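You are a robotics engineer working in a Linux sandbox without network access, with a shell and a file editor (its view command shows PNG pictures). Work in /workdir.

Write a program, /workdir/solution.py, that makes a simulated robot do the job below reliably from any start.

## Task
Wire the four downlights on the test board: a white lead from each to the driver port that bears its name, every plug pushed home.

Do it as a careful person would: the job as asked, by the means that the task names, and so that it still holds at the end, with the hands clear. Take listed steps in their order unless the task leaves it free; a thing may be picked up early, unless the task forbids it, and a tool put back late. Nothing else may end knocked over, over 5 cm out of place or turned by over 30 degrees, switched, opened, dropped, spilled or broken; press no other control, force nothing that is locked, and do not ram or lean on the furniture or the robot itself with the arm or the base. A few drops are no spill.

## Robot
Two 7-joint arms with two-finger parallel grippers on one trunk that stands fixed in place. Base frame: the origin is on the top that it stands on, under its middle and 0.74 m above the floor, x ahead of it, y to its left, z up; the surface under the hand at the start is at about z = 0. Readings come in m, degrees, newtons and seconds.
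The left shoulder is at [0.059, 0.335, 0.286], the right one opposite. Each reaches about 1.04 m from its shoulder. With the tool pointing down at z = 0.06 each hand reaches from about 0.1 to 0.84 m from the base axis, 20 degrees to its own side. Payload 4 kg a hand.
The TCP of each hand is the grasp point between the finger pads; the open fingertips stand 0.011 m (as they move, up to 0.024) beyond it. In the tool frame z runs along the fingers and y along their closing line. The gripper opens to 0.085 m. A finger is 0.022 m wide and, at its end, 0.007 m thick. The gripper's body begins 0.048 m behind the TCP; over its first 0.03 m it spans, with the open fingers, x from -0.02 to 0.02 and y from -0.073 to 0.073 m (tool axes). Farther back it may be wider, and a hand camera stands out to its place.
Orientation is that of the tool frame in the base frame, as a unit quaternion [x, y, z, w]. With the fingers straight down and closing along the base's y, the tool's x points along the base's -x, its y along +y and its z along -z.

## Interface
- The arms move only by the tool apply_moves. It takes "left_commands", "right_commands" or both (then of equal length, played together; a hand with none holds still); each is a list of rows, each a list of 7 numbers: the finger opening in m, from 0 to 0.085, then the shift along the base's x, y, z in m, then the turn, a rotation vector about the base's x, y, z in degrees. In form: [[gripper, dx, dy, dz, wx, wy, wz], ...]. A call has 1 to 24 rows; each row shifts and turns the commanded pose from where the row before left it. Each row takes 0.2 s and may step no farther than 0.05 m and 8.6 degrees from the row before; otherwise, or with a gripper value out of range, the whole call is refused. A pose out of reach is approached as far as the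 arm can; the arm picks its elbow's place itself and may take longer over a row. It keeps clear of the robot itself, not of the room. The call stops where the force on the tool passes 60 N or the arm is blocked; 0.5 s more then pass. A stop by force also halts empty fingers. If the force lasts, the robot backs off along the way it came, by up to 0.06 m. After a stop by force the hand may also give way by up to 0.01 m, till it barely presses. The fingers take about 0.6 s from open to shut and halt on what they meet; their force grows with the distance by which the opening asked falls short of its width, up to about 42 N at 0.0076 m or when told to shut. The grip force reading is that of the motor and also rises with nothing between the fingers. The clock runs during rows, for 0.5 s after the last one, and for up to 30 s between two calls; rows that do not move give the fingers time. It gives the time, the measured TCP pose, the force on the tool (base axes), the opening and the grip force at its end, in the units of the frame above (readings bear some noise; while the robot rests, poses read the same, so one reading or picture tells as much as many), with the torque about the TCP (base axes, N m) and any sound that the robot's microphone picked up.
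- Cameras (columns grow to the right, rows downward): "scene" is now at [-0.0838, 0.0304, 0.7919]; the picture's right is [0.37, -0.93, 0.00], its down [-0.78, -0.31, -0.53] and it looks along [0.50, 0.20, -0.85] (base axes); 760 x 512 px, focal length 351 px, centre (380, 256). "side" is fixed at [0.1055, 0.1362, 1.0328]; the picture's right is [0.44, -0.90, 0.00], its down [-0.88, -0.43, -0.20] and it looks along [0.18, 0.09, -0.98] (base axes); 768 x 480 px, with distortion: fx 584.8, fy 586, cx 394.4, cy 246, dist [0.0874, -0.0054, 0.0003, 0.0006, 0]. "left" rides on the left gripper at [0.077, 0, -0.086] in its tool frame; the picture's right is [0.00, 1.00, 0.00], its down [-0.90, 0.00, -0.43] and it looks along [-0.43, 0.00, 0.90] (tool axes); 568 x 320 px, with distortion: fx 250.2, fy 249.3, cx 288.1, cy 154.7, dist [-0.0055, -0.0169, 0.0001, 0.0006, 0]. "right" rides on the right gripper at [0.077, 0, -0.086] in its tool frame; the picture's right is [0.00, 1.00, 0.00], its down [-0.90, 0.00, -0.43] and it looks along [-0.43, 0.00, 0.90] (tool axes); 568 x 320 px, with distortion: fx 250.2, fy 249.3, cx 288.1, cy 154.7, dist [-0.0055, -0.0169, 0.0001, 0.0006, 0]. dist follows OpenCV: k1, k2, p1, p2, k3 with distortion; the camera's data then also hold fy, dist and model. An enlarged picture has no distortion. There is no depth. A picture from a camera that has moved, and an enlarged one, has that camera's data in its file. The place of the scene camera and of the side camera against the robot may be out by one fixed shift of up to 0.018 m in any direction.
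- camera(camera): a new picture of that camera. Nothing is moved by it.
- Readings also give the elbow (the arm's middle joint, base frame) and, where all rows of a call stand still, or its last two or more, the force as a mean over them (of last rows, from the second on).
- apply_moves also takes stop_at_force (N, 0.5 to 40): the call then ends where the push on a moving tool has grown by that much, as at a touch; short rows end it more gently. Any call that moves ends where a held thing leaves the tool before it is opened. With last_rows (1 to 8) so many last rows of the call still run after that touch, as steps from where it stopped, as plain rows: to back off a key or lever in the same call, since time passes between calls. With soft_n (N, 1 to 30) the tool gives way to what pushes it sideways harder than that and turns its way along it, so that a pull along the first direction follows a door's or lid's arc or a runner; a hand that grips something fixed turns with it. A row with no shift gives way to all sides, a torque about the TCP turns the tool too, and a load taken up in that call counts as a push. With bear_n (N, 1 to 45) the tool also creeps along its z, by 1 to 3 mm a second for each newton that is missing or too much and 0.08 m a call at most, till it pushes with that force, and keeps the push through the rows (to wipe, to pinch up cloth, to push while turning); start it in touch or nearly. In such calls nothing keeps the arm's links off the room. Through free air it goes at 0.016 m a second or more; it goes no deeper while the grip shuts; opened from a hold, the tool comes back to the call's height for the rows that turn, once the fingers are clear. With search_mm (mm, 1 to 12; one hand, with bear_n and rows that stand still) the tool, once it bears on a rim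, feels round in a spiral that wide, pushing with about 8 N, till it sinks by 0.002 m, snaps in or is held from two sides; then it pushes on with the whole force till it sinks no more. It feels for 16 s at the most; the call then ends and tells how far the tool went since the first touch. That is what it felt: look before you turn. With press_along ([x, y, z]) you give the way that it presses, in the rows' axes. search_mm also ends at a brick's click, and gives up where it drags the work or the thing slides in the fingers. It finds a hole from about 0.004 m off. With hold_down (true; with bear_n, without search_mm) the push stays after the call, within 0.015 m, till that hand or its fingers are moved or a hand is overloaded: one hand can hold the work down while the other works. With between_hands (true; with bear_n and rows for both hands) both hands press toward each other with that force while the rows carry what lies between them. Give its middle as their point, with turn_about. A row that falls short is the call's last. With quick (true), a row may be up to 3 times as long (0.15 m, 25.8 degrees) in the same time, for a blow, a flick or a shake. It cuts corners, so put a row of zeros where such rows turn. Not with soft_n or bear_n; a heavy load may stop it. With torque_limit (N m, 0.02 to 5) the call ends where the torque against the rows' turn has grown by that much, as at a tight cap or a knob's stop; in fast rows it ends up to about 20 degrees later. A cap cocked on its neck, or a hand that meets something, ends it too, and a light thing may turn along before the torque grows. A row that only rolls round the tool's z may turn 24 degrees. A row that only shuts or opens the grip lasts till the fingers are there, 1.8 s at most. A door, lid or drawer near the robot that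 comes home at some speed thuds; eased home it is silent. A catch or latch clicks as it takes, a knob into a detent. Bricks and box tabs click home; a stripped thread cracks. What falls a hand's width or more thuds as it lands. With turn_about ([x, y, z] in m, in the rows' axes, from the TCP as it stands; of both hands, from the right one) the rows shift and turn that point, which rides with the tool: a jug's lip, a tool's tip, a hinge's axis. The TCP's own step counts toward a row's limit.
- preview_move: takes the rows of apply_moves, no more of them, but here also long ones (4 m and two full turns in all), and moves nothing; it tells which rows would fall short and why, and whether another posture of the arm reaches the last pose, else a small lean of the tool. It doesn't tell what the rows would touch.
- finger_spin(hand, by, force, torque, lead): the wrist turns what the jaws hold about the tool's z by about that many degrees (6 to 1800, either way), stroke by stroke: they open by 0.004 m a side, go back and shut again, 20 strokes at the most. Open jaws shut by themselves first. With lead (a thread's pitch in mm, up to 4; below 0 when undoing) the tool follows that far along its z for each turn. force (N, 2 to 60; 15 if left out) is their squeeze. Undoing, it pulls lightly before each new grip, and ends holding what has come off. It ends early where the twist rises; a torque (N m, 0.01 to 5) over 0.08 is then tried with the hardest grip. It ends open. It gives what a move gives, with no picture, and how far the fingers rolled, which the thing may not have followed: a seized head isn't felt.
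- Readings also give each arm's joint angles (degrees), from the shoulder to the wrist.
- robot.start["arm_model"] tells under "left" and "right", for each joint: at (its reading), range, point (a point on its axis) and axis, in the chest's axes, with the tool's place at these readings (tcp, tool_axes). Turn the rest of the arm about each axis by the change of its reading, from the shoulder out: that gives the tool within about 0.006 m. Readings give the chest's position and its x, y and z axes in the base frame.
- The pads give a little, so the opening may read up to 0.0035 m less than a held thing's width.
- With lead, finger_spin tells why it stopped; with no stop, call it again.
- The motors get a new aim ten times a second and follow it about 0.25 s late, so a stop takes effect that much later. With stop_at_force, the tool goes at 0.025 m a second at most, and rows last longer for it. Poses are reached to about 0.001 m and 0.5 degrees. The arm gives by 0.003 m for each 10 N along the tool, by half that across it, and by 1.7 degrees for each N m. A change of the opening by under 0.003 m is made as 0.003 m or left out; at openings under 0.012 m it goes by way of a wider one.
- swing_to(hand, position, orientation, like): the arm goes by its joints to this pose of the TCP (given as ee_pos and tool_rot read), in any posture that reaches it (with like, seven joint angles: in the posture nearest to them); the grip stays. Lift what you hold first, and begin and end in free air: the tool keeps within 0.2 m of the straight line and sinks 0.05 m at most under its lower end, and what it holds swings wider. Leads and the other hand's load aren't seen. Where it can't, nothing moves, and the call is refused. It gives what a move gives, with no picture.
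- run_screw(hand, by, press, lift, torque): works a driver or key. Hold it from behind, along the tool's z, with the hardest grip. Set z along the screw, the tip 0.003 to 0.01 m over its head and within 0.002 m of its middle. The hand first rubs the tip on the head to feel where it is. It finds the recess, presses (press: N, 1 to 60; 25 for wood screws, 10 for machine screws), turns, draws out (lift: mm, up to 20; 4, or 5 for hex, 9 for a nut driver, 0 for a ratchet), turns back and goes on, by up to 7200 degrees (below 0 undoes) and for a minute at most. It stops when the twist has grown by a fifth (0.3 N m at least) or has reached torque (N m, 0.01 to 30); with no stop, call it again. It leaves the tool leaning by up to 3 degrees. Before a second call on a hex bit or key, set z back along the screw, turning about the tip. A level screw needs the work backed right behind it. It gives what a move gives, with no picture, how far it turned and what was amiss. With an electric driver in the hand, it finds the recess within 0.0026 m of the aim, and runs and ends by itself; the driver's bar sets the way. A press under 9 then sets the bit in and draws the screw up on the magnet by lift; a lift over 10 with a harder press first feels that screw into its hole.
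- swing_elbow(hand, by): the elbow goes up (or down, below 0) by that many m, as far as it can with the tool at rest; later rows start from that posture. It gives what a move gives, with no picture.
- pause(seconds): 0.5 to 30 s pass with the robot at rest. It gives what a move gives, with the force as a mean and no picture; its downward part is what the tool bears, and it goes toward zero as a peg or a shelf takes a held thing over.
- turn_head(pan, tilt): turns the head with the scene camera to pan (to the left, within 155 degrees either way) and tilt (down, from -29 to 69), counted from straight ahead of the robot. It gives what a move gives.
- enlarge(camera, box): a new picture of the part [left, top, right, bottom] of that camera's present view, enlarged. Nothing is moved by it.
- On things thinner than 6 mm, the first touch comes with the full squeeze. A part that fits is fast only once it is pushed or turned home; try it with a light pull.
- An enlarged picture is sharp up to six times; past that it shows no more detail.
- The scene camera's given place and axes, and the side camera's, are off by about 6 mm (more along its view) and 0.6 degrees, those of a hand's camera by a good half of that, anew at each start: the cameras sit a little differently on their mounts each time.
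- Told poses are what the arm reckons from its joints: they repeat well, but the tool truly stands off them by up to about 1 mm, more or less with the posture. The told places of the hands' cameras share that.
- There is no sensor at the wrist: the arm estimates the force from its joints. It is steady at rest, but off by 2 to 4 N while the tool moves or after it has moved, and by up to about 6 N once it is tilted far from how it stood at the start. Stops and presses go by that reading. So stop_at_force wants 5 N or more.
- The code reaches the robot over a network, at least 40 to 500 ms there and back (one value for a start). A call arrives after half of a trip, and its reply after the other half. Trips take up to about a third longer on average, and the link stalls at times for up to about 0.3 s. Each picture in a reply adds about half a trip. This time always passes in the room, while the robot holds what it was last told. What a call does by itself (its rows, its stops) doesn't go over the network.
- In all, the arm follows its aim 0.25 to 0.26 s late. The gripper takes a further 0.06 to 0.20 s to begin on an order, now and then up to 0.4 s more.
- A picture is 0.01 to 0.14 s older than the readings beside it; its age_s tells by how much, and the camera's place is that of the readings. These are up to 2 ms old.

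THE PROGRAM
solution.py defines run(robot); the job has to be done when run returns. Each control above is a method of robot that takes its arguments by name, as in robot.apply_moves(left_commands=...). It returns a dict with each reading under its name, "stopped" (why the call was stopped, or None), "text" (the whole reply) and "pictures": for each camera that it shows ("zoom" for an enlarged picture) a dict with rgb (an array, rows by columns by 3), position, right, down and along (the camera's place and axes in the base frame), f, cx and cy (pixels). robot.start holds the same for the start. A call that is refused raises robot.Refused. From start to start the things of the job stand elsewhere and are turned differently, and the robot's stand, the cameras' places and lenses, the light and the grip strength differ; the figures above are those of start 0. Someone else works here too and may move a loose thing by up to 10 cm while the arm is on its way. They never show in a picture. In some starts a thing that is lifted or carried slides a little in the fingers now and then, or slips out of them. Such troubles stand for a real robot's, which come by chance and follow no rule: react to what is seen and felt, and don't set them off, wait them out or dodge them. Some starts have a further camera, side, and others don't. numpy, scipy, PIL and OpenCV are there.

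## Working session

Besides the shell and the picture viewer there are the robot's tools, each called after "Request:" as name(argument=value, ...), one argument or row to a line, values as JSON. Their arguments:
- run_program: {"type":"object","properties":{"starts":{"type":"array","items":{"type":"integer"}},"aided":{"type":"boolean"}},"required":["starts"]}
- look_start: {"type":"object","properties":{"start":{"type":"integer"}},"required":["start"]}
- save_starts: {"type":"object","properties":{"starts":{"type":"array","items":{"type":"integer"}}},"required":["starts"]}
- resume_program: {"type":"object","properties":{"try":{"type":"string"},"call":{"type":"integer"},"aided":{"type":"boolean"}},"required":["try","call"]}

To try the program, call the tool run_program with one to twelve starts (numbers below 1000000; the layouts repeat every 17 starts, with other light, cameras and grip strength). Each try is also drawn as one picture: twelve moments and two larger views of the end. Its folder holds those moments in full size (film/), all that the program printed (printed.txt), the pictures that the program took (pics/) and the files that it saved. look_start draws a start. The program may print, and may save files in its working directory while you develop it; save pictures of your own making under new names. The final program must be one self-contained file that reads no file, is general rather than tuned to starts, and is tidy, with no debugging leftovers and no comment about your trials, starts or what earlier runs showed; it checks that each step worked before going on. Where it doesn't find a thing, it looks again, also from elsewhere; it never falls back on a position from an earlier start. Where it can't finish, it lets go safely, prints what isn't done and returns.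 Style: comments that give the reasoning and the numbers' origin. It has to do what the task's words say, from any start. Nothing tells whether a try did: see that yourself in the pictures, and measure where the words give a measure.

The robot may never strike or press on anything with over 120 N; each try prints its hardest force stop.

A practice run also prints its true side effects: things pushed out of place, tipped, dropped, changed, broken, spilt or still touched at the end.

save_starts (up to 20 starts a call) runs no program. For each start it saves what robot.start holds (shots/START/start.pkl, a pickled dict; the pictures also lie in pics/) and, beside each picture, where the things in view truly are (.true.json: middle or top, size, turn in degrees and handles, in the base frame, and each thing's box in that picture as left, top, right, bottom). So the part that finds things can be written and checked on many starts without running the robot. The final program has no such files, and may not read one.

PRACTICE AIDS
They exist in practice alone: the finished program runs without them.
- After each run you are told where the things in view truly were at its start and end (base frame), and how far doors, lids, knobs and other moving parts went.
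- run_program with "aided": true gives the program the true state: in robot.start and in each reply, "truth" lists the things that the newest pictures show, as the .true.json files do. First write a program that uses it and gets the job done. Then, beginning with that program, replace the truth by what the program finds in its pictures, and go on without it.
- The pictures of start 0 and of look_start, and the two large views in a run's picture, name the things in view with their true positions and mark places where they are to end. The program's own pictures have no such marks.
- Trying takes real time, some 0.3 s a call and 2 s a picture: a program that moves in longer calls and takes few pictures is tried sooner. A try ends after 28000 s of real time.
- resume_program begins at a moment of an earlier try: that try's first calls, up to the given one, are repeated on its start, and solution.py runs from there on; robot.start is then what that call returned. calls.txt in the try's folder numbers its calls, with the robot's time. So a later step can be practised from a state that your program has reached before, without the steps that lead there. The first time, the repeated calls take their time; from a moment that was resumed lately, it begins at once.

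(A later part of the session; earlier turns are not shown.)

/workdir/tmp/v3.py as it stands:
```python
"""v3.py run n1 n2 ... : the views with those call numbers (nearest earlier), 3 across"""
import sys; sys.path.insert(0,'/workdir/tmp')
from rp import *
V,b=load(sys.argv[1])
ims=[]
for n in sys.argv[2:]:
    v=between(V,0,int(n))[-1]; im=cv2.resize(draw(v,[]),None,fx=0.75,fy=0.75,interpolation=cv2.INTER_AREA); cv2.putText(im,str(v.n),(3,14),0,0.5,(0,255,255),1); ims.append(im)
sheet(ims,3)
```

```bash
cd /workdir && awk '/^> plug_in.*@ 88/,/# 99/' runs/032_start66/log.txt | cut -c1-230; grep "survey" runs/032_start66/log.txt | head -3 | cut -c1-300;  python tmp/v3.py 032_start66 34 36 38 77 86 100 102 104 106 112 114 116
```

```text
> plug_in [(0.3333 0.3141 0.0066 h-90 p0.0 r0) G(t45 c1 l0 f0.001 u0.0005) 4] @ 88 128.7
      # 89 134.9 apply 24 {'stop_at_force': 15} [0.3318, 0.2678, 0.1197] F [0.7, 8.9, -2.9] o 0.0133 q [6, 26, -18, 119, 16, 54, 30] stopped in row 15 (left hand): the force on the tool changed by as much as was asked; the command
    ! # 89 stopped in row 15: the force on the tool changed by as much as was asked; the commanded pose now lies on the row's line, as far along as the tool got z 0.1197
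FAILED carry the hand was stopped with the plug in it @ 89
      # 90 135.9 apply 2  [0.332, 0.2679, 0.1196] F [0.8, 8.6, -2.9] o 0.0133 q [6, 26, -18, 119, 16, 54, 30]
      # 91 140.4 apply 13 {'stop_at_force': 15} [0.3344, 0.327, 0.0566] F [-0.5, -0.6, -0.8] o 0.0127 q [-74, 61, -52, 124, 10, 37, 112]
      # 92 142.0 apply 2 {'stop_at_force': 15} [0.3344, 0.327, 0.0382] F [-1.3, 0.2, -2.6] o 0.0127 q [-73, 63, -50, 124, 11, 34, 112]
      # 93 143.4 apply 4 {'stop_at_force': 10} [0.3342, 0.3269, 0.0269] F [-1.5, -1.0, 0.0] o 0.0127 q [-72, 65, -49, 124, 12, 33, 112]
      # 94 144.9 apply 2  [0.3342, 0.3269, 0.0269] F [-1.6, -0.7, -0.4] o 0.0248 q [-72, 65, -49, 124, 12, 33, 112]
      # 95 146.3 apply 4  [0.3345, 0.355, 0.0551] F [-0.1, -1.9, -0.9] o 0.0248 q [-76, 62, -52, 121, 11, 41, 113]
      # 96 148.3 apply 7  [0.3342, 0.3546, 0.2501] F [-0.7, 0.2, -1.0] o 0.0248 q [-89, 40, -72, 113, -6, 68, 110]
      # 97 152.6 swing 0  [0.4132, 0.6595, 0.2699] F [2.3, -1.0, 0.5] o 0.0248 q [-40, 28, 2, 76, 2, 79, 41]
      # 98 154.1 apply 2  [0.4131, 0.6595, 0.2699] F [2.4, -1.0, 0.6] o 0.0853 q [-40, 28, 2, 76, 2, 79, 41]
      # 100 156.0 apply 5  [0.413, 0.4993, 0.2701] F [-0.3, 1.1, -2.6] o 0.0853 q [-26, 17, -2, 93, 3, 74, 22]
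      # 102 157.8 apply 5  [0.4132, 0.3388, 0.27] F [0.2, 0.8, -1.3] o 0.0853 q [-8, 13, -9, 99, 2, 73, -1]
      # 104 159.8 apply 5  [0.4131, 0.1791, 0.2699] F [-0.7, 1.3, 0.0] o 0.0853 q [10, 17, -15, 94, 2, 74, -26]
      # 106 161.7 apply 5  [0.4127, 0.0191, 0.2699] F [-0.5, 2.2, 0.3] o 0.0853 q [28, 28, -17, 78, 4, 79, -45]
      # 108 163.5 apply 5  [0.4128, -0.1404, 0.27] F [-0.3, 1.4, -0.4] o 0.0853 q [45, 45, -16, 48, 6, 92, -57]
      # 110 167.3 apply 11  [0.408, 0.3278, 0.2096] F [0.0, -0.6, -1.5] o 0.0853 q [-8, 23, -12, 99, 4, 74, -4]
      # 112 169.1 apply 4  [0.2767, 0.3275, 0.2098] F [2.1, 0.8, -2.0] o 0.0853 q [-12, 0, -12, 127, 0, 58, 0]
    inspect [0.319 0.327 0.004] -> (0.3194 0.3252 0.0060 h-75 p-0.2 r0) 0.93 true-est [-0.4  0.8  1. ] tilt 90 @ 113
      # 114 171.2 apply 4  [0.3319, 0.2463, 0.2102] F [0.4, 2.4, -0.7] o 0.0853 q [-1, 16, -18, 110, 1, 69, -17]
      # 116 172.8 apply 4  [0.2102, 0.247, 0.2096] F [0.3, 0.4, -0.4] o 0.0853 q [1, -8, -21, 133, -5, 59, -18]
    inspect [0.255 0.247 0.021] -> None @ 117
      # 118 174.5 apply 4  [0.3323, 0.1868, 0.2099] F [-0.8, 1.2, 0.5] o 0.0853 q [3, 19, -24, 107, 1, 69, -28]
      # 120 176.2 apply 4  [0.2128, 0.1875, 0.2099] F [0.2, 1.5, 0.1] o 0.0853 q [7, -3, -29, 129, -5, 58, -34]
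    inspect [0.258 0.187 0.028] -> None @ 121
      # 122 178.0 apply 4  [0.3311, 0.2518, 0.2097] F [-0.8, 0.8, -0.1] o 0.0853 q [-3, 16, -19, 111, 1, 69, -17]
      # 124 179.7 apply 4  [0.214, 0.2513, 0.2099] F [-0.8, -0.6, -1.0] o 0.0853 q [-1, -8, -21, 133, -5, 59, -17]
    inspect [0.259 0.25  0.03 ] -> None @ 125
      # 126 181.5 apply 4  [0.3317, 0.329, 0.2098] F [-1.2, 0.8, -1.5] o 0.0853 q [-9, 14, -11, 112, 2, 69, -3]
      # 128 183.3 apply 4  [0.2171, 0.3287, 0.2094] F [1.6, 0.6, 0.0] o 0.0853 q [-12, -9, -10, 135, -2, 60, 3]
    inspect [0.264 0.328 0.035] -> None @ 129
      # 130 185.0 apply 4  [0.3299, 0.2601, 0.2098] F [-0.2, 2.2, -1.2] o 0.0853 q [-3, 15, -17, 111, 1, 69, -15]
      # 132 186.7 apply 4  [0.2201, 0.2604, 0.2095] F [-0.1, 0.4, 0.7] o 0.0853 q [-2, -7, -20, 133, -4, 59, -15]
    inspect [0.268 0.26  0.043] -> None @ 133
      # 134 188.3 apply 4  [0.334, 0.2577, 0.2096] F [0.1, 1.8, -0.5] o 0.0853 q [-5, 16, -20, 110, 2, 69, -16]
      # 136 190.0 apply 4  [0.2289, 0.2576, 0.2094] F [0.6, 0.7, -0.1] o 0.0853 q [-4, -6, -22, 132, -4, 59, -15]
    inspect [0.279 0.257 0.054] -> None @ 137
      # 138 191.8 apply 4  [0.3329, 0.3179, 0.2102] F [-0.6, -1.7, 1.1] o 0.0853 q [-10, 14, -14, 112, 3, 69, -6]
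      # 140 193.5 apply 4  [0.231, 0.317, 0.2096] F [0.2, 1.6, -1.5] o 0.0853 q [-12, -7, -14, 133, -2, 59, 0]
    inspect [0.281 0.317 0.058] -> None @ 141
      # 142 195.3 apply 5  [0.3351, 0.2089, 0.2099] F [1.0, 1.6, -0.4] o 0.0853 q [1, 18, -22, 108, 1, 69, -24]
      # 144 196.8 apply 3  [0.2423, 0.2093, 0.21] F [0.3, 2.2, -0.1] o 0.0853 q [3, -1, -26, 127, -3, 58, -28]
    inspect [0.295 0.209 0.075] -> None @ 145
      # 146 198.7 apply 5  [0.3328, 0.3299, 0.2101] F [0.1, 0.9, -1.1] o 0.0853 q [-13, 15, -16, 112, 4, 69, -4]
      # 148 200.1 apply 3  [0.242, 0.3299, 0.2094] F [-0.7, 0.1, -0.4] o 0.0853 q [-16, -6, -14, 132, -1, 59, 3]
    inspect [0.295 0.329 0.078] -> None @ 149
      # 150 201.8 apply 4  [0.3339, 0.299, 0.21] F [0.6, 1.7, -0.6] o 0.0853 q [-10, 15, -18, 112, 3, 69, -10]
      # 152 203.3 apply 3  [0.2508, 0.2995, 0.2099] F [-0.2, 2.3, -1.5] o 0.0853 q [-12, -4, -18, 130, -2, 59, -5]
    inspect [0.307 0.299 0.094] -> None @ 153
      # 154 206.2 apply 9  [0.3767, 0.6573, 0.2094] F [-2.0, 0.8, 1.0] o 0.0853 q [-38, 33, 2, 82, 9, 77, 37]
      # 156 207.9 apply 4  [0.2467, 0.6574, 0.2105] F [-0.2, 3.6, -0.6] o 0.0853 q [-55, 17, 3, 105, 4, 60, 55]
    inspect [0.289 0.657 0.006] -> None @ 157
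      # 158 210.9 apply 10  [0.4202, 0.3105, 0.2094] F [-1.2, -0.3, 0.5] o 0.0853 q [-6, 25, -12, 96, 4, 74, -7]
      # 160 212.6 apply 4  [0.2914, 0.3106, 0.2098] F [0.6, 0.1, -1.9] o 0.0853 q [-8, 2, -13, 125, 0, 58, -5]
    inspect [0.334 0.311 0.008] -> None @ 161
      # 162 215.7 apply 11  [0.3214, 0.7398, 0.2697] F [2.1, -1.4, -1.3] o 0.0853 q [-49, 28, 10, 77, 0, 78, 57]
      # 164 217.5 apply 5  [0.3221, 0.5784, 0.2697] F [0.3, 2.0, 1.0] o 0.0853 q [-35, 12, 6, 100, 2, 72, 41]
      # 166 219.4 apply 5  [0.3218, 0.4183, 0.2696] F [-1.1, 1.3, -1.2] o 0.0853 q [-20, 2, -3, 112, 2, 71, 16]
      # 168 221.2 apply 5  [0.3213, 0.2589, 0.2697] F [0.0, 1.7, 0.2] o 0.0853 q [-3, 2, -18, 112, 0, 71, -14]
      # 170 223.2 apply 5  [0.3216, 0.0989, 0.2701] F [-0.1, 2.2, -2.9] o 0.0853 q [16, 13, -28, 101, 3, 72, -44]
      # 172 225.1 apply 5  [0.322, -0.0611, 0.2695] F [0.0, 2.5, -0.2] o 0.0853 q [35, 29, -30, 79, 10, 78, -64]
      # 174 228.8 apply 8  [0.3335, 0.2491, 0.2098] F [0.2, 0.6, 0.7] o 0.0853 q [-7, 17, -25, 110, 3, 69, -19]
      # 176 230.4 apply 4  [0.2102, 0.2497, 0.2096] F [0.0, 0.4, -0.2] o 0.0853 q [-8, -8, -27, 133, -6, 59, -15]
    inspect [0.254 0.25  0.018] -> None @ 177
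      # 178 232.1 apply 4  [0.3298, 0.3275, 0.2095] F [-0.2, 0.9, -0.5] o 0.0853 q [-14, 15, -18, 112, 4, 69, -5]
      # 180 233.8 apply 4  [0.2077, 0.3271, 0.2093] F [0.5, -1.3, 0.6] o 0.0853 q [-18, -11, -15, 136, -3, 60, 5]
    inspect [0.253 0.327 0.022] -> None @ 181
      # 182 235.8 apply 5  [0.3326, 0.2479, 0.2096] F [-1.2, 0.6, -0.7] o 0.0853 q [-8, 17, -26, 110, 3, 69, -20]
      # 184 237.5 apply 4  [0.2135, 0.2486, 0.2095] F [-0.7, 1.1, -0.2] o 0.0853 q [-9, -8, -29, 133, -6, 59, -16]
    inspect [0.258 0.249 0.025] -> None @ 185
      # 186 239.2 apply 4  [0.3304, 0.1867, 0.2092] F [-0.8, 0.4, -0.9] o 0.0853 q [-1, 20, -31, 107, 3, 69, -30]
      # 188 240.9 apply 4  [0.2123, 0.1865, 0.2091] F [1.3, 1.1, -0.7] o 0.0853 q [1, -2, -36, 129, -5, 58, -34]
    inspect [0.258 0.187 0.028] -> None @ 189
      # 190 242.9 apply 5  [0.3303, 0.3307, 0.2096] F [-0.7, 1.0, 0.3] o 0.0853 q [-17, 15, -21, 112, 5, 69, -6]
      # 192 244.6 apply 4  [0.2126, 0.3304, 0.2093] F [-0.4, -0.2, 1.7] o 0.0853 q [-22, -10, -18, 135, -3, 60, 6]
    inspect [0.258 0.33  0.029] -> None @ 193
      # 194 246.3 apply 4  [0.328, 0.3202, 0.2099] F [-0.7, 1.0, 0.1] o 0.0853 q [-16, 15, -22, 112, 4, 69, -8]
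      # 196 247.9 apply 4  [0.212, 0.3203, 0.2096] F [-1.6, 1.3, -1.3] o 0.0853 q [-20, -11, -19, 135, -4, 60, 4]
    inspect [0.258 0.321 0.032] -> None @ 197
      # 198 249.6 apply 4  [0.3321, 0.3278, 0.2095] F [0.4, 0.8, 0.9] o 0.0853 q [-17, 15, -21, 112, 5, 69, -6]
      # 200 251.4 apply 4  [0.2172, 0.328, 0.2092] F [-0.1, 2.2, -0.9] o 0.0853 q [-21, -10, -18, 135, -3, 60, 5]
    inspect [0.264 0.328 0.035] -> None @ 201
      # 202 253.7 apply 6  [0.3049, 0.1266, 0.2098] F [-1.5, 1.3, 0.7] o 0.0853 q [4, 22, -38, 106, 4, 68, -43]
      # 204 255.3 apply 4  [0.1927, 0.1272, 0.2097] F [0.7, 0.7, 0.6] o 0.0853 q [9, 3, -43, 125, -2, 56, -51]
    inspect [0.24  0.127 0.039] -> None @ 205
      # 206 257.3 apply 5  [0.3296, 0.2596, 0.2095] F [-0.4, 0.6, -0.8] o 0.0853 q [-13, 17, -30, 111, 4, 69, -19]
      # 208 258.9 apply 4  [0.2194, 0.2591, 0.2098] F [0.8, 1.2, 0.3] o 0.0853 q [-15, -8, -31, 132, -6, 60, -12]
    inspect [0.266 0.258 0.041] -> None @ 209
      # 210 260.6 apply 4  [0.3337, 0.2578, 0.2095] F [-0.1, -0.1, -0.6] o 0.0853 q [-12, 17, -30, 110, 4, 69, -20]
      # 212 262.2 apply 4  [0.2287, 0.2575, 0.2089] F [-1.8, -0.3, 0.8] o 0.0853 q [-15, -6, -31, 132, -5, 59, -13]
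    inspect [0.279 0.257 0.054] -> None @ 213
      # 214 263.9 apply 4  [0.3332, 0.3179, 0.2101] F [-0.6, 0.9, -2.2] o 0.0853 q [-18, 16, -24, 112, 5, 69, -9]
      # 216 265.6 apply 4  [0.2304, 0.3174, 0.2095] F [1.0, 2.3, 0.2] o 0.0853 q [-23, -7, -23, 133, -3, 59, 2]
    inspect [0.281 0.317 0.058] -> None @ 217
      # 218 267.3 apply 4  [0.3209, 0.2275, 0.2098] F [-0.8, 1.4, -0.8] o 0.0853 q [-11, 18, -35, 111, 4, 69, -26]
      # 220 268.9 apply 3  [0.2269, 0.2279, 0.2096] F [0.6, -0.2, 0.3] o 0.0853 q [-13, -4, -37, 130, -6, 58, -21]
    inspect [0.28  0.227 0.072] -> None @ 221
      # 222 270.6 apply 4  [0.3354, 0.2093, 0.2095] F [0.4, 0.8, -0.7] o 0.0853 q [-8, 20, -35, 108, 5, 70, -29]
      # 224 272.0 apply 3  [0.243, 0.2093, 0.2103] F [0.8, -0.7, -0.2] o 0.0853 q [-10, 0, -38, 127, -3, 58, -27]
    inspect [0.295 0.209 0.075] -> None @ 225
      # 226 274.0 apply 5  [0.333, 0.33, 0.2102] F [0.0, 0.7, 0.3] o 0.0853 q [-23, 16, -29, 112, 7, 69, -9]
      # 228 275.5 apply 3  [0.242, 0.3297, 0.2094] F [1.3, 2.1, -1.0] o 0.0853 q [-30, -6, -27, 132, -3, 59, 5]
    inspect [0.295 0.329 0.078] -> None @ 229
      # 230 277.2 apply 4  [0.3335, 0.2987, 0.2098] F [-0.6, 0.3, 0.0] o 0.0853 q [-20, 17, -31, 111, 6, 70, -14]
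      # 232 278.7 apply 3  [0.2516, 0.2997, 0.2092] F [1.2, 1.0, 0.3] o 0.0853 q [-26, -4, -31, 130, -3, 59, -4]
    inspect [0.307 0.299 0.094] -> None @ 233
      # 234 281.5 apply 9  [0.377, 0.6582, 0.2098] F [0.8, 0.1, -0.7] o 0.0853 q [-46, 34, -11, 81, 16, 79, 32]
      # 236 283.3 apply 4  [0.2469, 0.6575, 0.2102] F [-1.1, 0.1, -0.1] o 0.0853 q [-65, 18, -11, 105, 9, 61, 50]
    inspect [0.289 0.657 0.006] -> None @ 237
      # 238 286.2 apply 10  [0.4213, 0.3108, 0.2098] F [-0.8, 0.3, 0.0] o 0.0853 q [-15, 27, -25, 96, 9, 76, -13]
      # 240 287.8 apply 4  [0.292, 0.3113, 0.2099] F [-1.3, -0.5, -0.5] o 0.0853 q [-24, 2, -28, 125, 1, 58, -6]
    inspect [0.334 0.311 0.008] -> None @ 241
      # 242 290.9 apply 10  [0.2424, 0.6993, 0.2699] F [-0.1, 0.4, -0.2] o 0.0853 q [-60, 18, 1, 92, 5, 72, 59]
      # 244 292.8 apply 5  [0.2423, 0.5387, 0.2699] F [0.4, 0.4, 1.9] o 0.0853 q [-49, 1, -4, 113, 4, 70, 43]
      # 246 294.6 apply 5  [0.242, 0.379, 0.2697] F [0.8, 0.9, -0.2] o 0.0853 q [-40, -10, -22, 122, -2, 72, 19]
      # 248 296.5 apply 5  [0.2429, 0.2183, 0.2701] F [-0.5, 0.7, 0.8] o 0.0853 q [-28, -9, -47, 119, -8, 72, -15]
      # 250 298.6 apply 5  [0.2425, 0.0583, 0.2695] F [-0.9, 2.9, 1.7] o 0.0853 q [4, 15, -59, 104, 9, 70, -66]
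      # 252 300.4 apply 5  [0.2421, -0.1012, 0.2697] F [0.8, 1.9, -0.4] o 0.0853 q [34, 34, -51, 80, 21, 79, -85]
      # 254 305.9 apply 14  [0.4194, 0.4504, 0.2101] F [1.1, -0.1, -0.4] o 0.0853 q [-46, 35, -50, 92, 26, 81, -10]
      # 256 307.6 apply 4  [0.29, 0.4501, 0.2104] F [0.3, -0.6, -1.1] o 0.0853 q [-79, 11, -61, 121, 13, 60, 10]
    inspect [0.331 0.451 0.007] -> None @ 257
      # 258 310.8 apply 11  [0.4403, 0.014, 0.2099] F [0.3, 0.7, 0.1] o 0.0853 q [11, 48, -49, 70, 22, 86, -56]
      # 260 312.6 apply 4  [0.31, 0.0149, 0.2101] F [-0.1, 1.6, -0.6] o 0.0853 q [13, 30, -53, 98, 21, 66, -72]
    inspect [0.352 0.015 0.005] -> None @ 261
      # 262 315.3 apply 8  [0.4076, 0.3264, 0.21] F [0.3, -0.1, -0.4] o 0.0853 q [-34, 33, -53, 98, 22, 78, -25]
      # 264 317.2 apply 4  [0.2775, 0.3254, 0.2106] F [-0.9, 1.5, 0.4] o 0.0853 q [-67, 2, -68, 126, 2, 59, -2]
    inspect [0.319 0.327 0.005] -> None @ 265
      # 266 319.5 apply 7  [0.4377, 0.5253, 0.2107] F [-0.8, 1.1, 0.9] o 0.0853 q [-50, 39, -47, 84, 29, 85, -1]
      # 268 321.1 apply 4  [0.3073, 0.5247, 0.2094] F [0.8, 1.6, 1.2] o 0.0853 q [-80, 20, -56, 113, 21, 63, 13]
    inspect [0.348 0.526 0.005] -> None @ 269
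      # 270 324.8 apply 14  [0.4566, -0.0564, 0.21] F [-0.6, 1.8, -0.7] o 0.0853 q [16, 44, -40, 71, 12, 71, -100]
      # 272 327.5 apply 9  [0.3581, -0.1243, 0.2107] F [0.4, -0.3, -0.3] o 0.0853 q [33, 46, -46, 68, 26, 79, -75]
    inspect [ 0.4   -0.124  0.006] -> None @ 273
      # 274 329.0 apply 3  [0.4279, -0.0594, 0.2103] F [1.2, 0.3, 0.8] o 0.0853 q [21, 52, -48, 60, 22, 89, -61]
      # 276 330.8 apply 4  [0.2967, -0.0592, 0.2103] F [0.6, -0.8, -1.4] o 0.0853 q [26, 36, -50, 89, 23, 70, -79]
    inspect [ 0.339 -0.059  0.004] -> None @ 277
      # 278 334.6 apply 11  [0.4749, 0.3858, 0.2103] F [1.3, 1.2, 0.0] o 0.0853 q [-34, 40, -50, 83, 26, 85, -18]
      # 280 336.2 apply 4  [0.3435, 0.3857, 0.2107] F [0.4, -0.5, -0.4] o 0.0853 q [-60, 18, -61, 116, 17, 62, -10]
    inspect [0.386 0.386 0.004] -> None @ 281
      # 282 338.7 apply 4  [0.3336, 0.2509, 0.2102] F [0.0, 0.6, 0.4] o 0.0853 q [-30, 26, -58, 109, 15, 72, -35]
      # 284 340.8 apply 4  [0.2104, 0.2503, 0.21] F [0.8, 0.4, -0.7] o 0.0853 q [-46, -15, -55, 132, -14, 62, 0]
    inspect [0.254 0.25  0.018] -> None @ 285
      # 286 343.5 apply 4  [0.2975, 0.1605, 0.21] F [-0.3, 1.0, 1.2] o 0.0853 q [-17, 28, -63, 110, 14, 70, -52]
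      # 288 345.8 apply 4  [0.1757, 0.161, 0.2105] F [1.8, 1.8, -1.0] o 0.0853 q [-30, -10, -68, 129, -14, 60, -30]
    inspect [0.22  0.16  0.021] -> None @ 289
      # 290 348.6 apply 6  [0.329, 0.3273, 0.2104] F [0.3, -1.3, -0.2] o 0.0853 q [-38, 21, -50, 112, 14, 71, -18]
      # 292 350.7 apply 4  [0.2074, 0.3272, 0.211] F [0.5, 1.5, 1.7] o 0.0853 q [-50, -14, -38, 135, -8, 62, 17]
    inspect [0.253 0.327 0.022] -> None @ 293
      # 294 354.7 apply 8  [0.2578, 0.0119, 0.2105] F [-0.2, 0.3, -2.3] o 0.0853 q [12, 34, -57, 99, 14, 69, -72]
      # 296 357.1 apply 4  [0.1386, 0.0104, 0.2109] F [0.2, -1.6, 0.0] o 0.0853 q [25, 20, -59, 113, 14, 58, -90]
    inspect [0.183 0.01  0.025] -> None @ 297
      # 298 359.6 apply 8  [0.3327, 0.2496, 0.2104] F [-1.6, -0.8, -1.8] o 0.0853 q [-30, 26, -58, 109, 15, 72, -35]
      # 300 361.6 apply 4  [0.2131, 0.2486, 0.21] F [0.6, 2.0, 0.0] o 0.0853 q [-47, -14, -56, 132, -14, 62, -1]
< truncated lines 156-577 >
... 1025.7 apply 8  [0.2402, 0.0913, 0.1007] F [1.1, -0.2, -0.4] o 0.0133 q [44, 46, 21, 104, -32, 80, -4] heard: pop
    ! # 820 heard: pop z 0.1007
      # 821 1042.1 apply 22 {'stop_at_force': 12} [0.3896, -0.2164, 0.1705] F [-1.0, 0.5, -1.2] o 0.0133 q [70, 53, 30, 51, -24, 80, -46]
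      # 822 1058.5 apply 22 {'stop_at_force': 15} [0.2402, 0.0915, 0.0974] F [0.3, 0.4, 0.0] o 0.0133 q [44, 46, 20, 104, -32, 80, -4]
  in_hand [ 6.6 -0.6  0.2] share 0.00 true-est [-0.3  0.2 -5.8] tilt 2 @ 823
      # 824 1060.2 apply 4 {'stop_at_force': 10} [0.2405, 0.0916, 0.096] F [1.1, 0.7, 3.4] o 0.0133 q [44, 46, 20, 104, -32, 79, -4]
      # 825 1066.0 apply 5 {'bear_n': 45, 'press_along': [0, 0, -1], 'search_mm': 5} [0.243, 0.0899, 0.0631] F [-0.1, 1.8, 1.8] o 0.0127 q [40, 56, 17, 98, -33, 84, -3] the left tool went since the first touch: [0.0026, -0.0015, -
    ! # 825 went: [0.0026, -0.0015, -0.0324] heard: snap stopped in row 5: sank z 0.0631
  in_hand [0. 0. 0.] NOT SEEN true-est [ 0.8  0.7 17.7] tilt 1 @ 826
      # 827 1067.9 apply 5 {'bear_n': 45, 'press_along': [0, 0, -1]} [0.2434, 0.0899, 0.0628] F [0.1, 4.8, 45.1] o 0.0127 q [39, 57, 17, 96, -32, 85, -3]
      # 828 1069.8 apply 2  [0.2435, 0.0899, 0.0628] F [0.3, 0.9, -0.3] o 0.0248 q [39, 57, 16, 96, -32, 85, -3]
      # 829 1071.2 apply 4  [0.2746, 0.0903, 0.0692] F [1.1, -0.2, 0.2] o 0.0248 q [38, 57, 17, 91, -31, 88, -4]
      # 830 1073.2 apply 7  [0.2748, 0.0903, 0.2497] F [0.1, 0.7, 0.5] o 0.0248 q [39, 39, 19, 87, -27, 108, -14]
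      # 831 1075.8 apply 9  [0.3003, 0.1705, 0.2097] F [-1.0, -0.5, -0.9] o 0.0853 q [38, 16, 37, 119, -33, 71, -33]
      # 833 1078.5 apply 9  [0.3385, 0.0893, 0.2097] F [0.3, 0.1, 0.5] o 0.0853 q [45, 32, 24, 91, -22, 87, -14]
  gap 1 -0.5 true-est [0.6 0.8 0.4] tilt 2 @ 834
      # 835 1080.9 apply 7  [0.4141, -0.1413, 0.2695] F [0.1, -0.7, -2.2] o 0.0853 q [61, 45, 26, 49, -21, 93, -42]
      # 837 1082.7 apply 5  [0.4145, 0.0197, 0.2696] F [1.6, -0.9, -1.1] o 0.0853 q [57, 28, 29, 80, -16, 80, -27]
      # 839 1084.6 apply 5  [0.4145, 0.1795, 0.2696] F [0.3, 0.1, -0.1] o 0.0853 q [45, 17, 31, 96, -11, 75, -11]
      # 841 1086.4 apply 5  [0.4141, 0.3396, 0.2697] F [1.0, 1.0, 0.8] o 0.0853 q [29, 14, 38, 101, -8, 74, 12]
      # 843 1088.3 apply 5  [0.4145, 0.4994, 0.2694] F [-0.5, 0.4, 0.9] o 0.0853 q [8, 20, 44, 94, -11, 76, 38]
      # 845 1090.1 apply 5  [0.4141, 0.6596, 0.2695] F [0.6, 0.0, 0.8] o 0.0853 q [-16, 32, 43, 77, -17, 82, 58]
      # 847 1094.1 apply 12  [0.335, 0.1872, 0.2095] F [1.6, -0.1, 1.5] o 0.0853 q [46, 18, 32, 108, -14, 71, -8]
      # 849 1095.8 apply 4  [0.2157, 0.1879, 0.2091] F [-1.5, -0.5, 2.4] o 0.0853 q [62, -4, 23, 130, -2, 57, -38]
    inspect [0.258 0.187 0.026] -> None @ 850
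      # 851 1097.7 apply 4  [0.3347, 0.2401, 0.2088] F [0.3, -0.5, 1.2] o 0.0853 q [37, 16, 30, 111, -11, 70, -2]
      # 853 1099.4 apply 4  [0.2176, 0.2405, 0.2088] F [0.9, 0.3, -1.4] o 0.0853 q [49, -8, 21, 134, 0, 58, -29]
    inspect [0.26 0.24 0.03] -> None @ 854
      # 855 1101.3 apply 5  [0.3359, 0.3269, 0.2085] F [1.3, 0.8, -0.2] o 0.0853 q [33, 16, 41, 113, -9, 70, 13]
      # 857 1102.9 apply 4  [0.2248, 0.3264, 0.2093] F [0.5, 2.6, -0.6] o 0.0853 q [40, -12, 33, 136, 6, 60, -12]
    inspect [0.269 0.326 0.04 ] -> None @ 858
      # 859 1105.4 apply 4  [0.3351, 0.2545, 0.2094] F [-0.6, 0.8, -1.6] o 0.0853 q [39, 16, 35, 112, -11, 70, 1]
      # 861 1107.0 apply 4  [0.2279, 0.2549, 0.209] F [-1.2, -0.5, -0.5] o 0.0853 q [50, -8, 26, 133, 2, 58, -25]
    inspect [0.274 0.254 0.048] -> None @ 862
      # 863 1108.7 apply 4  [0.3388, 0.2102, 0.2086] F [0.1, 1.3, -1.0] o 0.0853 q [42, 18, 31, 109, -13, 71, -5]
      # 865 1110.3 apply 3  [0.2447, 0.2098, 0.2097] F [-1.7, 0.3, 0.3] o 0.0853 q [55, -2, 25, 128, -2, 58, -29]
    inspect [0.295 0.209 0.073] -> None @ 866
      # 867 1113.7 apply 9  [0.1893, 0.3901, 0.2096] F [-0.1, 0.2, 1.5] o 0.0853 q [30, -10, 58, 134, 2, 65, -25]
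      # 869 1116.4 apply 9  [0.2188, 0.3278, 0.2091] F [-0.6, 1.2, 0.2] o 0.0853 q [45, -2, 44, 131, 1, 66, -2]
    inspect [0.136 0.328 0.017] -> (0.1230 0.3513 0.0242 h-179 p-29.3 r-7) 0.82 true-est [ 1.  -0.3  0.8] tilt 61 @ 870
      # 871 1119.6 apply 10  [0.324, 0.7399, 0.2691] F [0.1, 0.9, 0.5] o 0.0853 q [-26, 34, 52, 77, -22, 82, 76]
      # 873 1121.4 apply 5  [0.3245, 0.5793, 0.2691] F [-0.7, 0.5, 1.2] o 0.0853 q [2, 17, 56, 101, -11, 73, 56]
      # 875 1123.3 apply 5  [0.3243, 0.4187, 0.2697] F [1.5, -0.1, -2.2] o 0.0853 q [30, 2, 50, 113, 0, 71, 19]
      # 877 1125.2 apply 5  [0.3242, 0.2594, 0.2695] F [1.4, 0.3, 0.1] o 0.0853 q [44, 1, 32, 113, -2, 71, -12]
      # 879 1127.2 apply 5  [0.3241, 0.0986, 0.2692] F [0.2, 2.8, -1.5] o 0.0853 q [60, 11, 26, 102, -8, 72, -31]
      # 881 1129.2 apply 5  [0.3241, -0.0608, 0.2689] F [-0.8, 0.5, -0.7] o 0.0853 q [67, 27, 22, 81, -14, 78, -44]
      # 883 1132.7 apply 7  [0.2244, 0.1651, 0.2095] F [-0.8, 0.6, -0.2] o 0.0853 q [55, 6, 24, 122, -12, 65, -25]
      # 885 1134.5 apply 4  [0.1019, 0.1654, 0.2097] F [1.0, -0.1, -0.9] o 0.0853 q [69, -11, 2, 136, -5, 57, -64]
    inspect [0.143 0.165 0.019] -> (0.1416 0.1643 0.0180 h161 p6.2 r-20) 0.86 true-est [1.4 1.7 3. ] tilt 90 @ 886
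  survey @ 834 886 7 of 7 | [26]0.401,-0.126 h-88 [27]0.353,0.014 h-90 *[24]0.142,0.164,0.018 h161 [25]0.123,0.351,0.024 h-179 [26]0.386,0.387 h92 [27]0.349,0.527 h90 [25]0.343,0.679 h89
  pairs 7 of 7 @ 886
      # 887 1136.7 apply 4  [0.2241, 0.1647, 0.2089] F [-1.7, 0.9, -0.6] o 0.0853 q [54, 7, 23, 122, -12, 65, -25]
      # 889 1138.5 apply 4  [0.1007, 0.1648, 0.2091] F [0.4, 0.9, -1.7] o 0.0853 q [68, -11, 1, 136, -6, 56, -64]
    inspect [0.142 0.164 0.018] -> (0.1419 0.1645 0.0202 h161 p2.6 r-19) 0.76 true-est [1.1 1.5 0.8] tilt 90 @ 890
> shove [(0.1419 0.1645 0.0202 h161 p2.6 r-19)] @ 890 1138.5
      # 891 1142.0 swing 0  [0.1419, 0.1649, 0.2097] F [-0.1, 0.4, -0.5] o 0.0853 q [39, 7, -7, 125, -10, 69, -22]
      # 892 1143.8 apply 2  [0.1415, 0.1647, 0.2096] F [-0.2, 0.4, -0.5] o 0.0 q [39, 7, -7, 125, -10, 69, -22]
      # 893 1145.5 apply 5  [0.1401, 0.1646, 0.0833] F [-0.1, 1.1, 1.8] o 0.0 q [40, 26, -8, 136, -11, 39, -19]
      # 894 1148.1 apply 10 {'stop_at_force': 6} [0.1399, 0.1633, 0.0541] F [-1.4, -1.8, 1.5] o 0.0 q [40, 31, -8, 137, -12, 32, -18] stopped in row 10 (left hand): the force on the tool changed by as much as was asked; the comman
    ! # 894 stopped in row 10: the force on the tool changed by as much as was asked; the commanded pose now lies on the row's line, as far along as the tool got z 0.0541
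      # 895 1151.2 apply 12 {'bear_n': 8, 'press_along': [0, 0, -1], 'stop_at_force': 18} [0.111, 0.1742, 0.0507] F [0.9, -1.7, 4.9] o 0.0 q [42, 31, -10, 142, -14, 28, -19]
      # 896 1152.2 apply 2  [0.1117, 0.1743, 0.079] F [0.7, 0.3, -1.4] o 0.0 q [42, 25, -10, 140, -13, 35, -20]
      # 897 1153.5 apply 2  [0.1118, 0.1742, 0.0789] F [0.7, 0.2, -1.4] o 0.0248 q [42, 25, -10, 140, -13, 35, -20]
      # 898 1155.0 apply 4  [0.1266, 0.1685, 0.1162] F [-0.2, -0.6, -2.0] o 0.0248 q [41, 19, -9, 136, -12, 46, -22]
      # 899 1156.6 apply 5  [0.1262, 0.1684, 0.2453] F [0.0, 1.9, -0.3] o 0.0248 q [39, 1, -9, 123, -11, 76, -25]
      # 900 1159.3 apply 10  [0.4139, -0.14, 0.2639] F [-0.6, 1.6, -1.2] o 0.0853 q [49, 44, -4, 50, -2, 90, -52]
      # 902 1161.1 apply 5  [0.4147, 0.0198, 0.2646] F [-0.3, -1.9, -1.7] o 0.0853 q [37, 27, -4, 80, -2, 77, -39]
      # 904 1163.0 apply 5  [0.4143, 0.1804, 0.264] F [-1.5, -0.1, -0.5] o 0.0853 q [21, 16, 0, 96, -2, 73, -20]
      # 906 1164.8 apply 5  [0.4143, 0.3405, 0.264] F [1.0, 0.2, 0.2] o 0.0853 q [3, 13, 6, 101, -1, 72, 4]
      # 908 1166.7 apply 5  [0.4144, 0.5007, 0.2645] F [-0.5, 0.1, 0.6] o 0.0853 q [-14, 17, 13, 94, -2, 73, 28]
      # 910 1168.6 apply 5  [0.4148, 0.6604, 0.2645] F [0.4, 0.5, -2.7] o 0.0853 q [-30, 29, 18, 77, -5, 79, 48]
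      # 912 1172.2 apply 10  [0.3341, 0.2439, 0.2042] F [-0.3, -0.1, 0.8] o 0.0853 q [15, 16, 2, 111, -4, 68, -11]
      # 914 1173.9 apply 4  [0.2187, 0.244, 0.2034] F [-1.1, 0.1, -0.8] o 0.0853 q [21, -6, -3, 134, -3, 57, -22]
    inspect [0.263 0.243 0.034] -> None @ 915
      # 916 1175.6 apply 4  [0.3351, 0.2582, 0.2038] F [-0.5, -0.5, 0.2] o 0.0853 q [14, 15, 3, 112, -4, 68, -9]
      # 918 1177.2 apply 4  [0.2286, 0.2578, 0.2046] F [0.9, -1.2, -2.6] o 0.0853 q [18, -6, -1, 133, -2, 57, -18]
    inspect [0.275 0.256 0.05 ] -> None @ 919
      # 920 1180.0 apply 4  [0.3344, 0.2693, 0.204] F [-1.1, -0.9, 0.5] o 0.0853 q [13, 15, 4, 112, -4, 68, -6]
      # 922 1181.6 apply 4  [0.2361, 0.269, 0.2038] F [0.4, 1.3, -0.8] o 0.0853 q [17, -5, 0, 133, -2, 57, -15]
    inspect [0.285 0.268 0.064] -> None @ 923
      # 924 1183.3 apply 4  [0.3368, 0.265, 0.2035] F [0.5, 0.0, -0.1] o 0.0853 q [16, 15, 7, 112, -4, 68, -7]
      # 926 1184.8 apply 3  [0.2449, 0.2659, 0.2041] F [1.1, 0.1, -2.4] o 0.0853 q [20, -4, 3, 132, -2, 57, -16]
    inspect [0.296 0.264 0.076] -> None @ 927
      # 928 1187.4 apply 9  [0.1723, 0.4115, 0.204] F [-0.7, -0.2, -0.2] o 0.0853 q [-7, -5, 32, 134, 0, 64, -11]
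      # 930 1190.1 apply 9  [0.2003, 0.3528, 0.2039] F [1.0, 0.4, 0.2] o 0.0853 q [10, -3, 15, 133, 3, 65, 4]
    inspect [0.123 0.351 0.024] -> (0.1228 0.3509 0.0237 h-176 p-29.6 r-3) 0.90 true-est [1.2 0.1 1.3] tilt 61 @ 931
      # 932 1192.2 apply 5  [0.193, 0.1758, 0.2038] F [0.0, 3.2, -0.7] o 0.0853 q [29, 3, -7, 127, -9, 62, -31]
      # 934 1193.9 apply 4  [0.0711, 0.1768, 0.2044] F [1.0, 0.6, -0.4] o 0.0853 q [43, -15, -24, 138, -12, 58, -60]
    inspect [0.114 0.174 0.02 ] -> (0.1291 0.1772 0.0204 h164 p2.7 r-19) 0.84 true-est [0.9 0.8 0.6] tilt 90 @ 935
  survey @ 899 935 7 of 7 | [28]0.401,-0.126 h-88 [29]0.353,0.014 h-90 *[24]0.129,0.177,0.020 h164 [30]0.123,0.351,0.024 h-176 [28]0.386,0.387 h92 [29]0.349,0.527 h90 [30]0.343,0.679 h89
  pairs 7 of 7 @ 935
      # 936 1196.0 apply 4  [0.2095, 0.179, 0.2042] F [-0.6, -0.8, -0.3] o 0.0853 q [31, 5, -3, 125, -9, 63, -28]
      # 938 1197.7 apply 4  [0.0876, 0.179, 0.2038] F [0.1, -0.9, 0.3] o 0.0853 q [42, -14, -21, 138, -11, 57, -56]
    inspect [0.129 0.177 0.02 ] -> (0.1291 0.1773 0.0207 h164 p0.8 r-16) 0.91 true-est [0.9 0.7 0.3] tilt 90 @ 939
> move_plug [(0.1291 0.1773 0.0207 h164 p0.8 r-16) (0.3232 0.4243 0.0066 h90 p0.0 r0)] @ 939 1197.7
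  > pick [G(t20 c-1 l0 f0 u0.005)] @ 939 1197.7
      # 940 1200.8 swing 0  [0.1375, 0.1753, 0.2104] F [-0.7, -1.3, -0.7] o 0.0853 q [36, 3, -9, 128, -10, 68, -24]
      # 941 1202.4 apply 5  [0.1369, 0.1744, 0.0802] F [1.5, 0.5, 0.4] o 0.0335 q [37, 24, -10, 139, -12, 35, -20]
    between [-1.5 -0.1  0. ] 0.83 true-est [-0.5  1.   0.3] tilt 90 @ 942
      # 943 1204.2 apply 2 {'stop_at_force': 15} [0.138, 0.1745, 0.0628] F [0.4, -2.2, -0.5] o 0.0208 q [37, 28, -10, 140, -12, 31, -19]
      # 944 1205.9 apply 5 {'stop_at_force': 12} [0.1384, 0.1739, 0.0451] F [-1.1, 0.3, 1.4] o 0.0208 q [37, 32, -10, 140, -12, 27, -18]
      # 945 1207.3 apply 2  [0.1384, 0.1739, 0.045] F [-1.1, 0.3, 1.4] o 0.0136 q [37, 32, -10, 140, -12, 27, -18]
      # 946 1223.9 apply 22 {'stop_at_force': 15} [0.3224, 0.416, 0.135] F [0.3, 1.5, 0.2] o 0.0136 q [3, 14, -1, 135, 34, 38, 57]
      # 947 1228.4 apply 6 {'stop_at_force': 15} [0.3227, 0.4155, 0.0432] F [-0.2, 0.0, 1.9] o 0.0136 q [13, 31, 12, 141, 56, 16, 33]
      # 948 1229.9 apply 4 {'stop_at_force': 10} [0.3221, 0.416, 0.033] F [-1.2, 0.8, 4.2] o 0.0136 q [16, 34, 16, 141, 59, 13, 30]
      # 949 1231.7 apply 2  [0.3218, 0.416, 0.033] F [-0.5, 1.2, -0.3] o 0.0251 q [16, 34, 16, 141, 59, 13, 30]
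      # 950 1233.2 apply 4  [0.3223, 0.4018, 0.0694] F [-0.4, 0.5, 0.1] o 0.0251 q [10, 26, 4, 139, 47, 24, 39]
      # 951 1235.2 apply 7  [0.3222, 0.4015, 0.2494] F [-1.3, 0.2, -0.7] o 0.0251 q [1, 0, -6, 122, 22, 62, 72]
      # 952 1238.1 swing 0  [0.4128, 0.6591, 0.2699] F [-0.3, 0.1, 0.2] o 0.0251 q [-39, 28, 3, 76, 2, 79, 41]
      # 953 1239.5 apply 2  [0.4129, 0.6592, 0.27] F [-0.1, 0.6, 0.1] o 0.0849 q [-39, 28, 3, 77, 2, 79, 41]
      # 955 1241.5 apply 5  [0.4135, 0.4987, 0.2702] F [0.0, 1.8, -0.3] o 0.0849 q [-25, 17, -1, 94, 2, 74, 23]
      # 957 1243.4 apply 5  [0.4134, 0.339, 0.2696] F [-0.9, 1.2, -2.0] o 0.0849 q [-8, 13, -8, 100, 2, 73, 0]
      # 959 1245.3 apply 5  [0.4134, 0.1796, 0.2706] F [0.6, 0.8, 0.0] o 0.0849 q [10, 17, -14, 95, 2, 74, -25]
      # 961 1247.2 apply 5  [0.413, 0.0188, 0.2693] F [-1.1, -1.5, -0.4] o 0.0849 q [29, 28, -17, 79, 4, 78, -45]
      # 963 1249.1 apply 5  [0.4133, -0.1406, 0.27] F [0.5, 0.9, -1.1] o 0.0849 q [45, 45, -15, 48, 6, 91, -56]
      # 965 1252.4 apply 9  [0.333, 0.1906, 0.21] F [1.4, -0.3, -0.3] o 0.0849 q [8, 18, -17, 108, -1, 69, -24]
      # 967 1254.0 apply 4  [0.2178, 0.1898, 0.21] F [-0.3, 1.2, -0.7] o 0.0849 q [14, -2, -22, 129, -4, 58, -33]
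    inspect [0.263 0.189 0.033] -> None @ 968
      # 969 1256.1 apply 5  [0.3323, 0.3293, 0.2098] F [-0.6, 1.4, -0.2] o 0.0849 q [-4, 14, -5, 113, 1, 69, -1]
      # 971 1257.7 apply 4  [0.2188, 0.3284, 0.2095] F [-0.1, -0.4, -1.5] o 0.0849 q [-6, -10, -5, 135, -1, 59, 2]
    inspect [0.264 0.328 0.036] -> None @ 972
      # 973 1259.5 apply 4  [0.3338, 0.2657, 0.2098] F [-0.6, 1.9, -2.2] o 0.0849 q [1, 15, -11, 111, -1, 69, -12]
      # 975 1261.2 apply 4  [0.2203, 0.266, 0.2095] F [0.3, -0.7, -0.6] o 0.0849 q [3, -8, -13, 133, -4, 59, -14]
    inspect [0.267 0.265 0.038] -> None @ 976
      # 977 1262.9 apply 4  [0.333, 0.2765, 0.2094] F [-1.2, 1.6, -0.9] o 0.0849 q [0, 15, -10, 112, 0, 69, -10]
      # 979 1264.5 apply 4  [0.2276, 0.2764, 0.2097] F [-1.1, 0.5, -1.1] o 0.0849 q [2, -7, -12, 133, -3, 59, -12]
    inspect [0.276 0.276 0.052] -> None @ 980
      # 981 1267.6 apply 4  [0.3346, 0.2722, 0.21] F [-0.1, -0.2, 0.0] o 0.0849 q [-1, 15, -12, 111, 0, 69, -11]
      # 983 1269.3 apply 4  [0.236, 0.2719, 0.2102] F [0.0, -0.9, -0.1] o 0.0849 q [0, -6, -14, 132, -3, 58, -12]
    inspect [0.286 0.271 0.065] -> None @ 984
      # 985 1270.9 apply 4  [0.3373, 0.304, 0.2098] F [-2.1, -1.1, -0.3] o 0.0849 q [-4, 15, -10, 112, 1, 69, -6]
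      # 987 1272.4 apply 3  [0.251, 0.303, 0.2099] F [-1.1, 0.0, -1.4] o 0.0849 q [-5, -4, -10, 131, -2, 58, -4]
    inspect [0.305 0.303 0.088] -> None @ 988
      # 989 1275.1 apply 9  [0.1723, 0.4104, 0.2098] F [-0.2, -1.8, -0.3] o 0.0849 q [-27, -4, 14, 133, -2, 66, -9]
      # 991 1277.8 apply 9  [0.1997, 0.3519, 0.2096] F [-2.1, 0.3, -2.7] o 0.0849 q [-9, -3, -3, 132, 2, 66, 6]
  survey @ 26 70 8 of 8 | *[?]0.401,-0.126 h-88 *[?]0.339,-0.061 h-89 *[?]0.353,0.014 h-90 *[?]0.322,0.145 h-87 *[?]0.386,0.387 h92 *[?]0.330,0.452 h91 *[?]0.349,0.527 h90 *[?]0.289,0.657 h94
  survey @ 96 365 7 of 8 | [1]0.401,-0.126 h-88 [3]0.339,-0.061 h-89 [2]0.353,0.014 h-90 *[0]0.319,0.325 h-75 [1]0.386,0.387 h92 [3]0.330,0.452 h91 [2]0.349,0.527 h90
  survey @ 395 479 8 of 8 | [4]0.401,-0.126 h-88 *[5]0.347,-0.046 h-87 [6]0.353,0.014 h-90 *[?]0.133,0.327,0.020 h34 *[?]0.123,0.351,0.023 h4 [4]0.386,0.387 h92 [6]0.349,0.527 h90 *[?]0.343,0.679 h89
```

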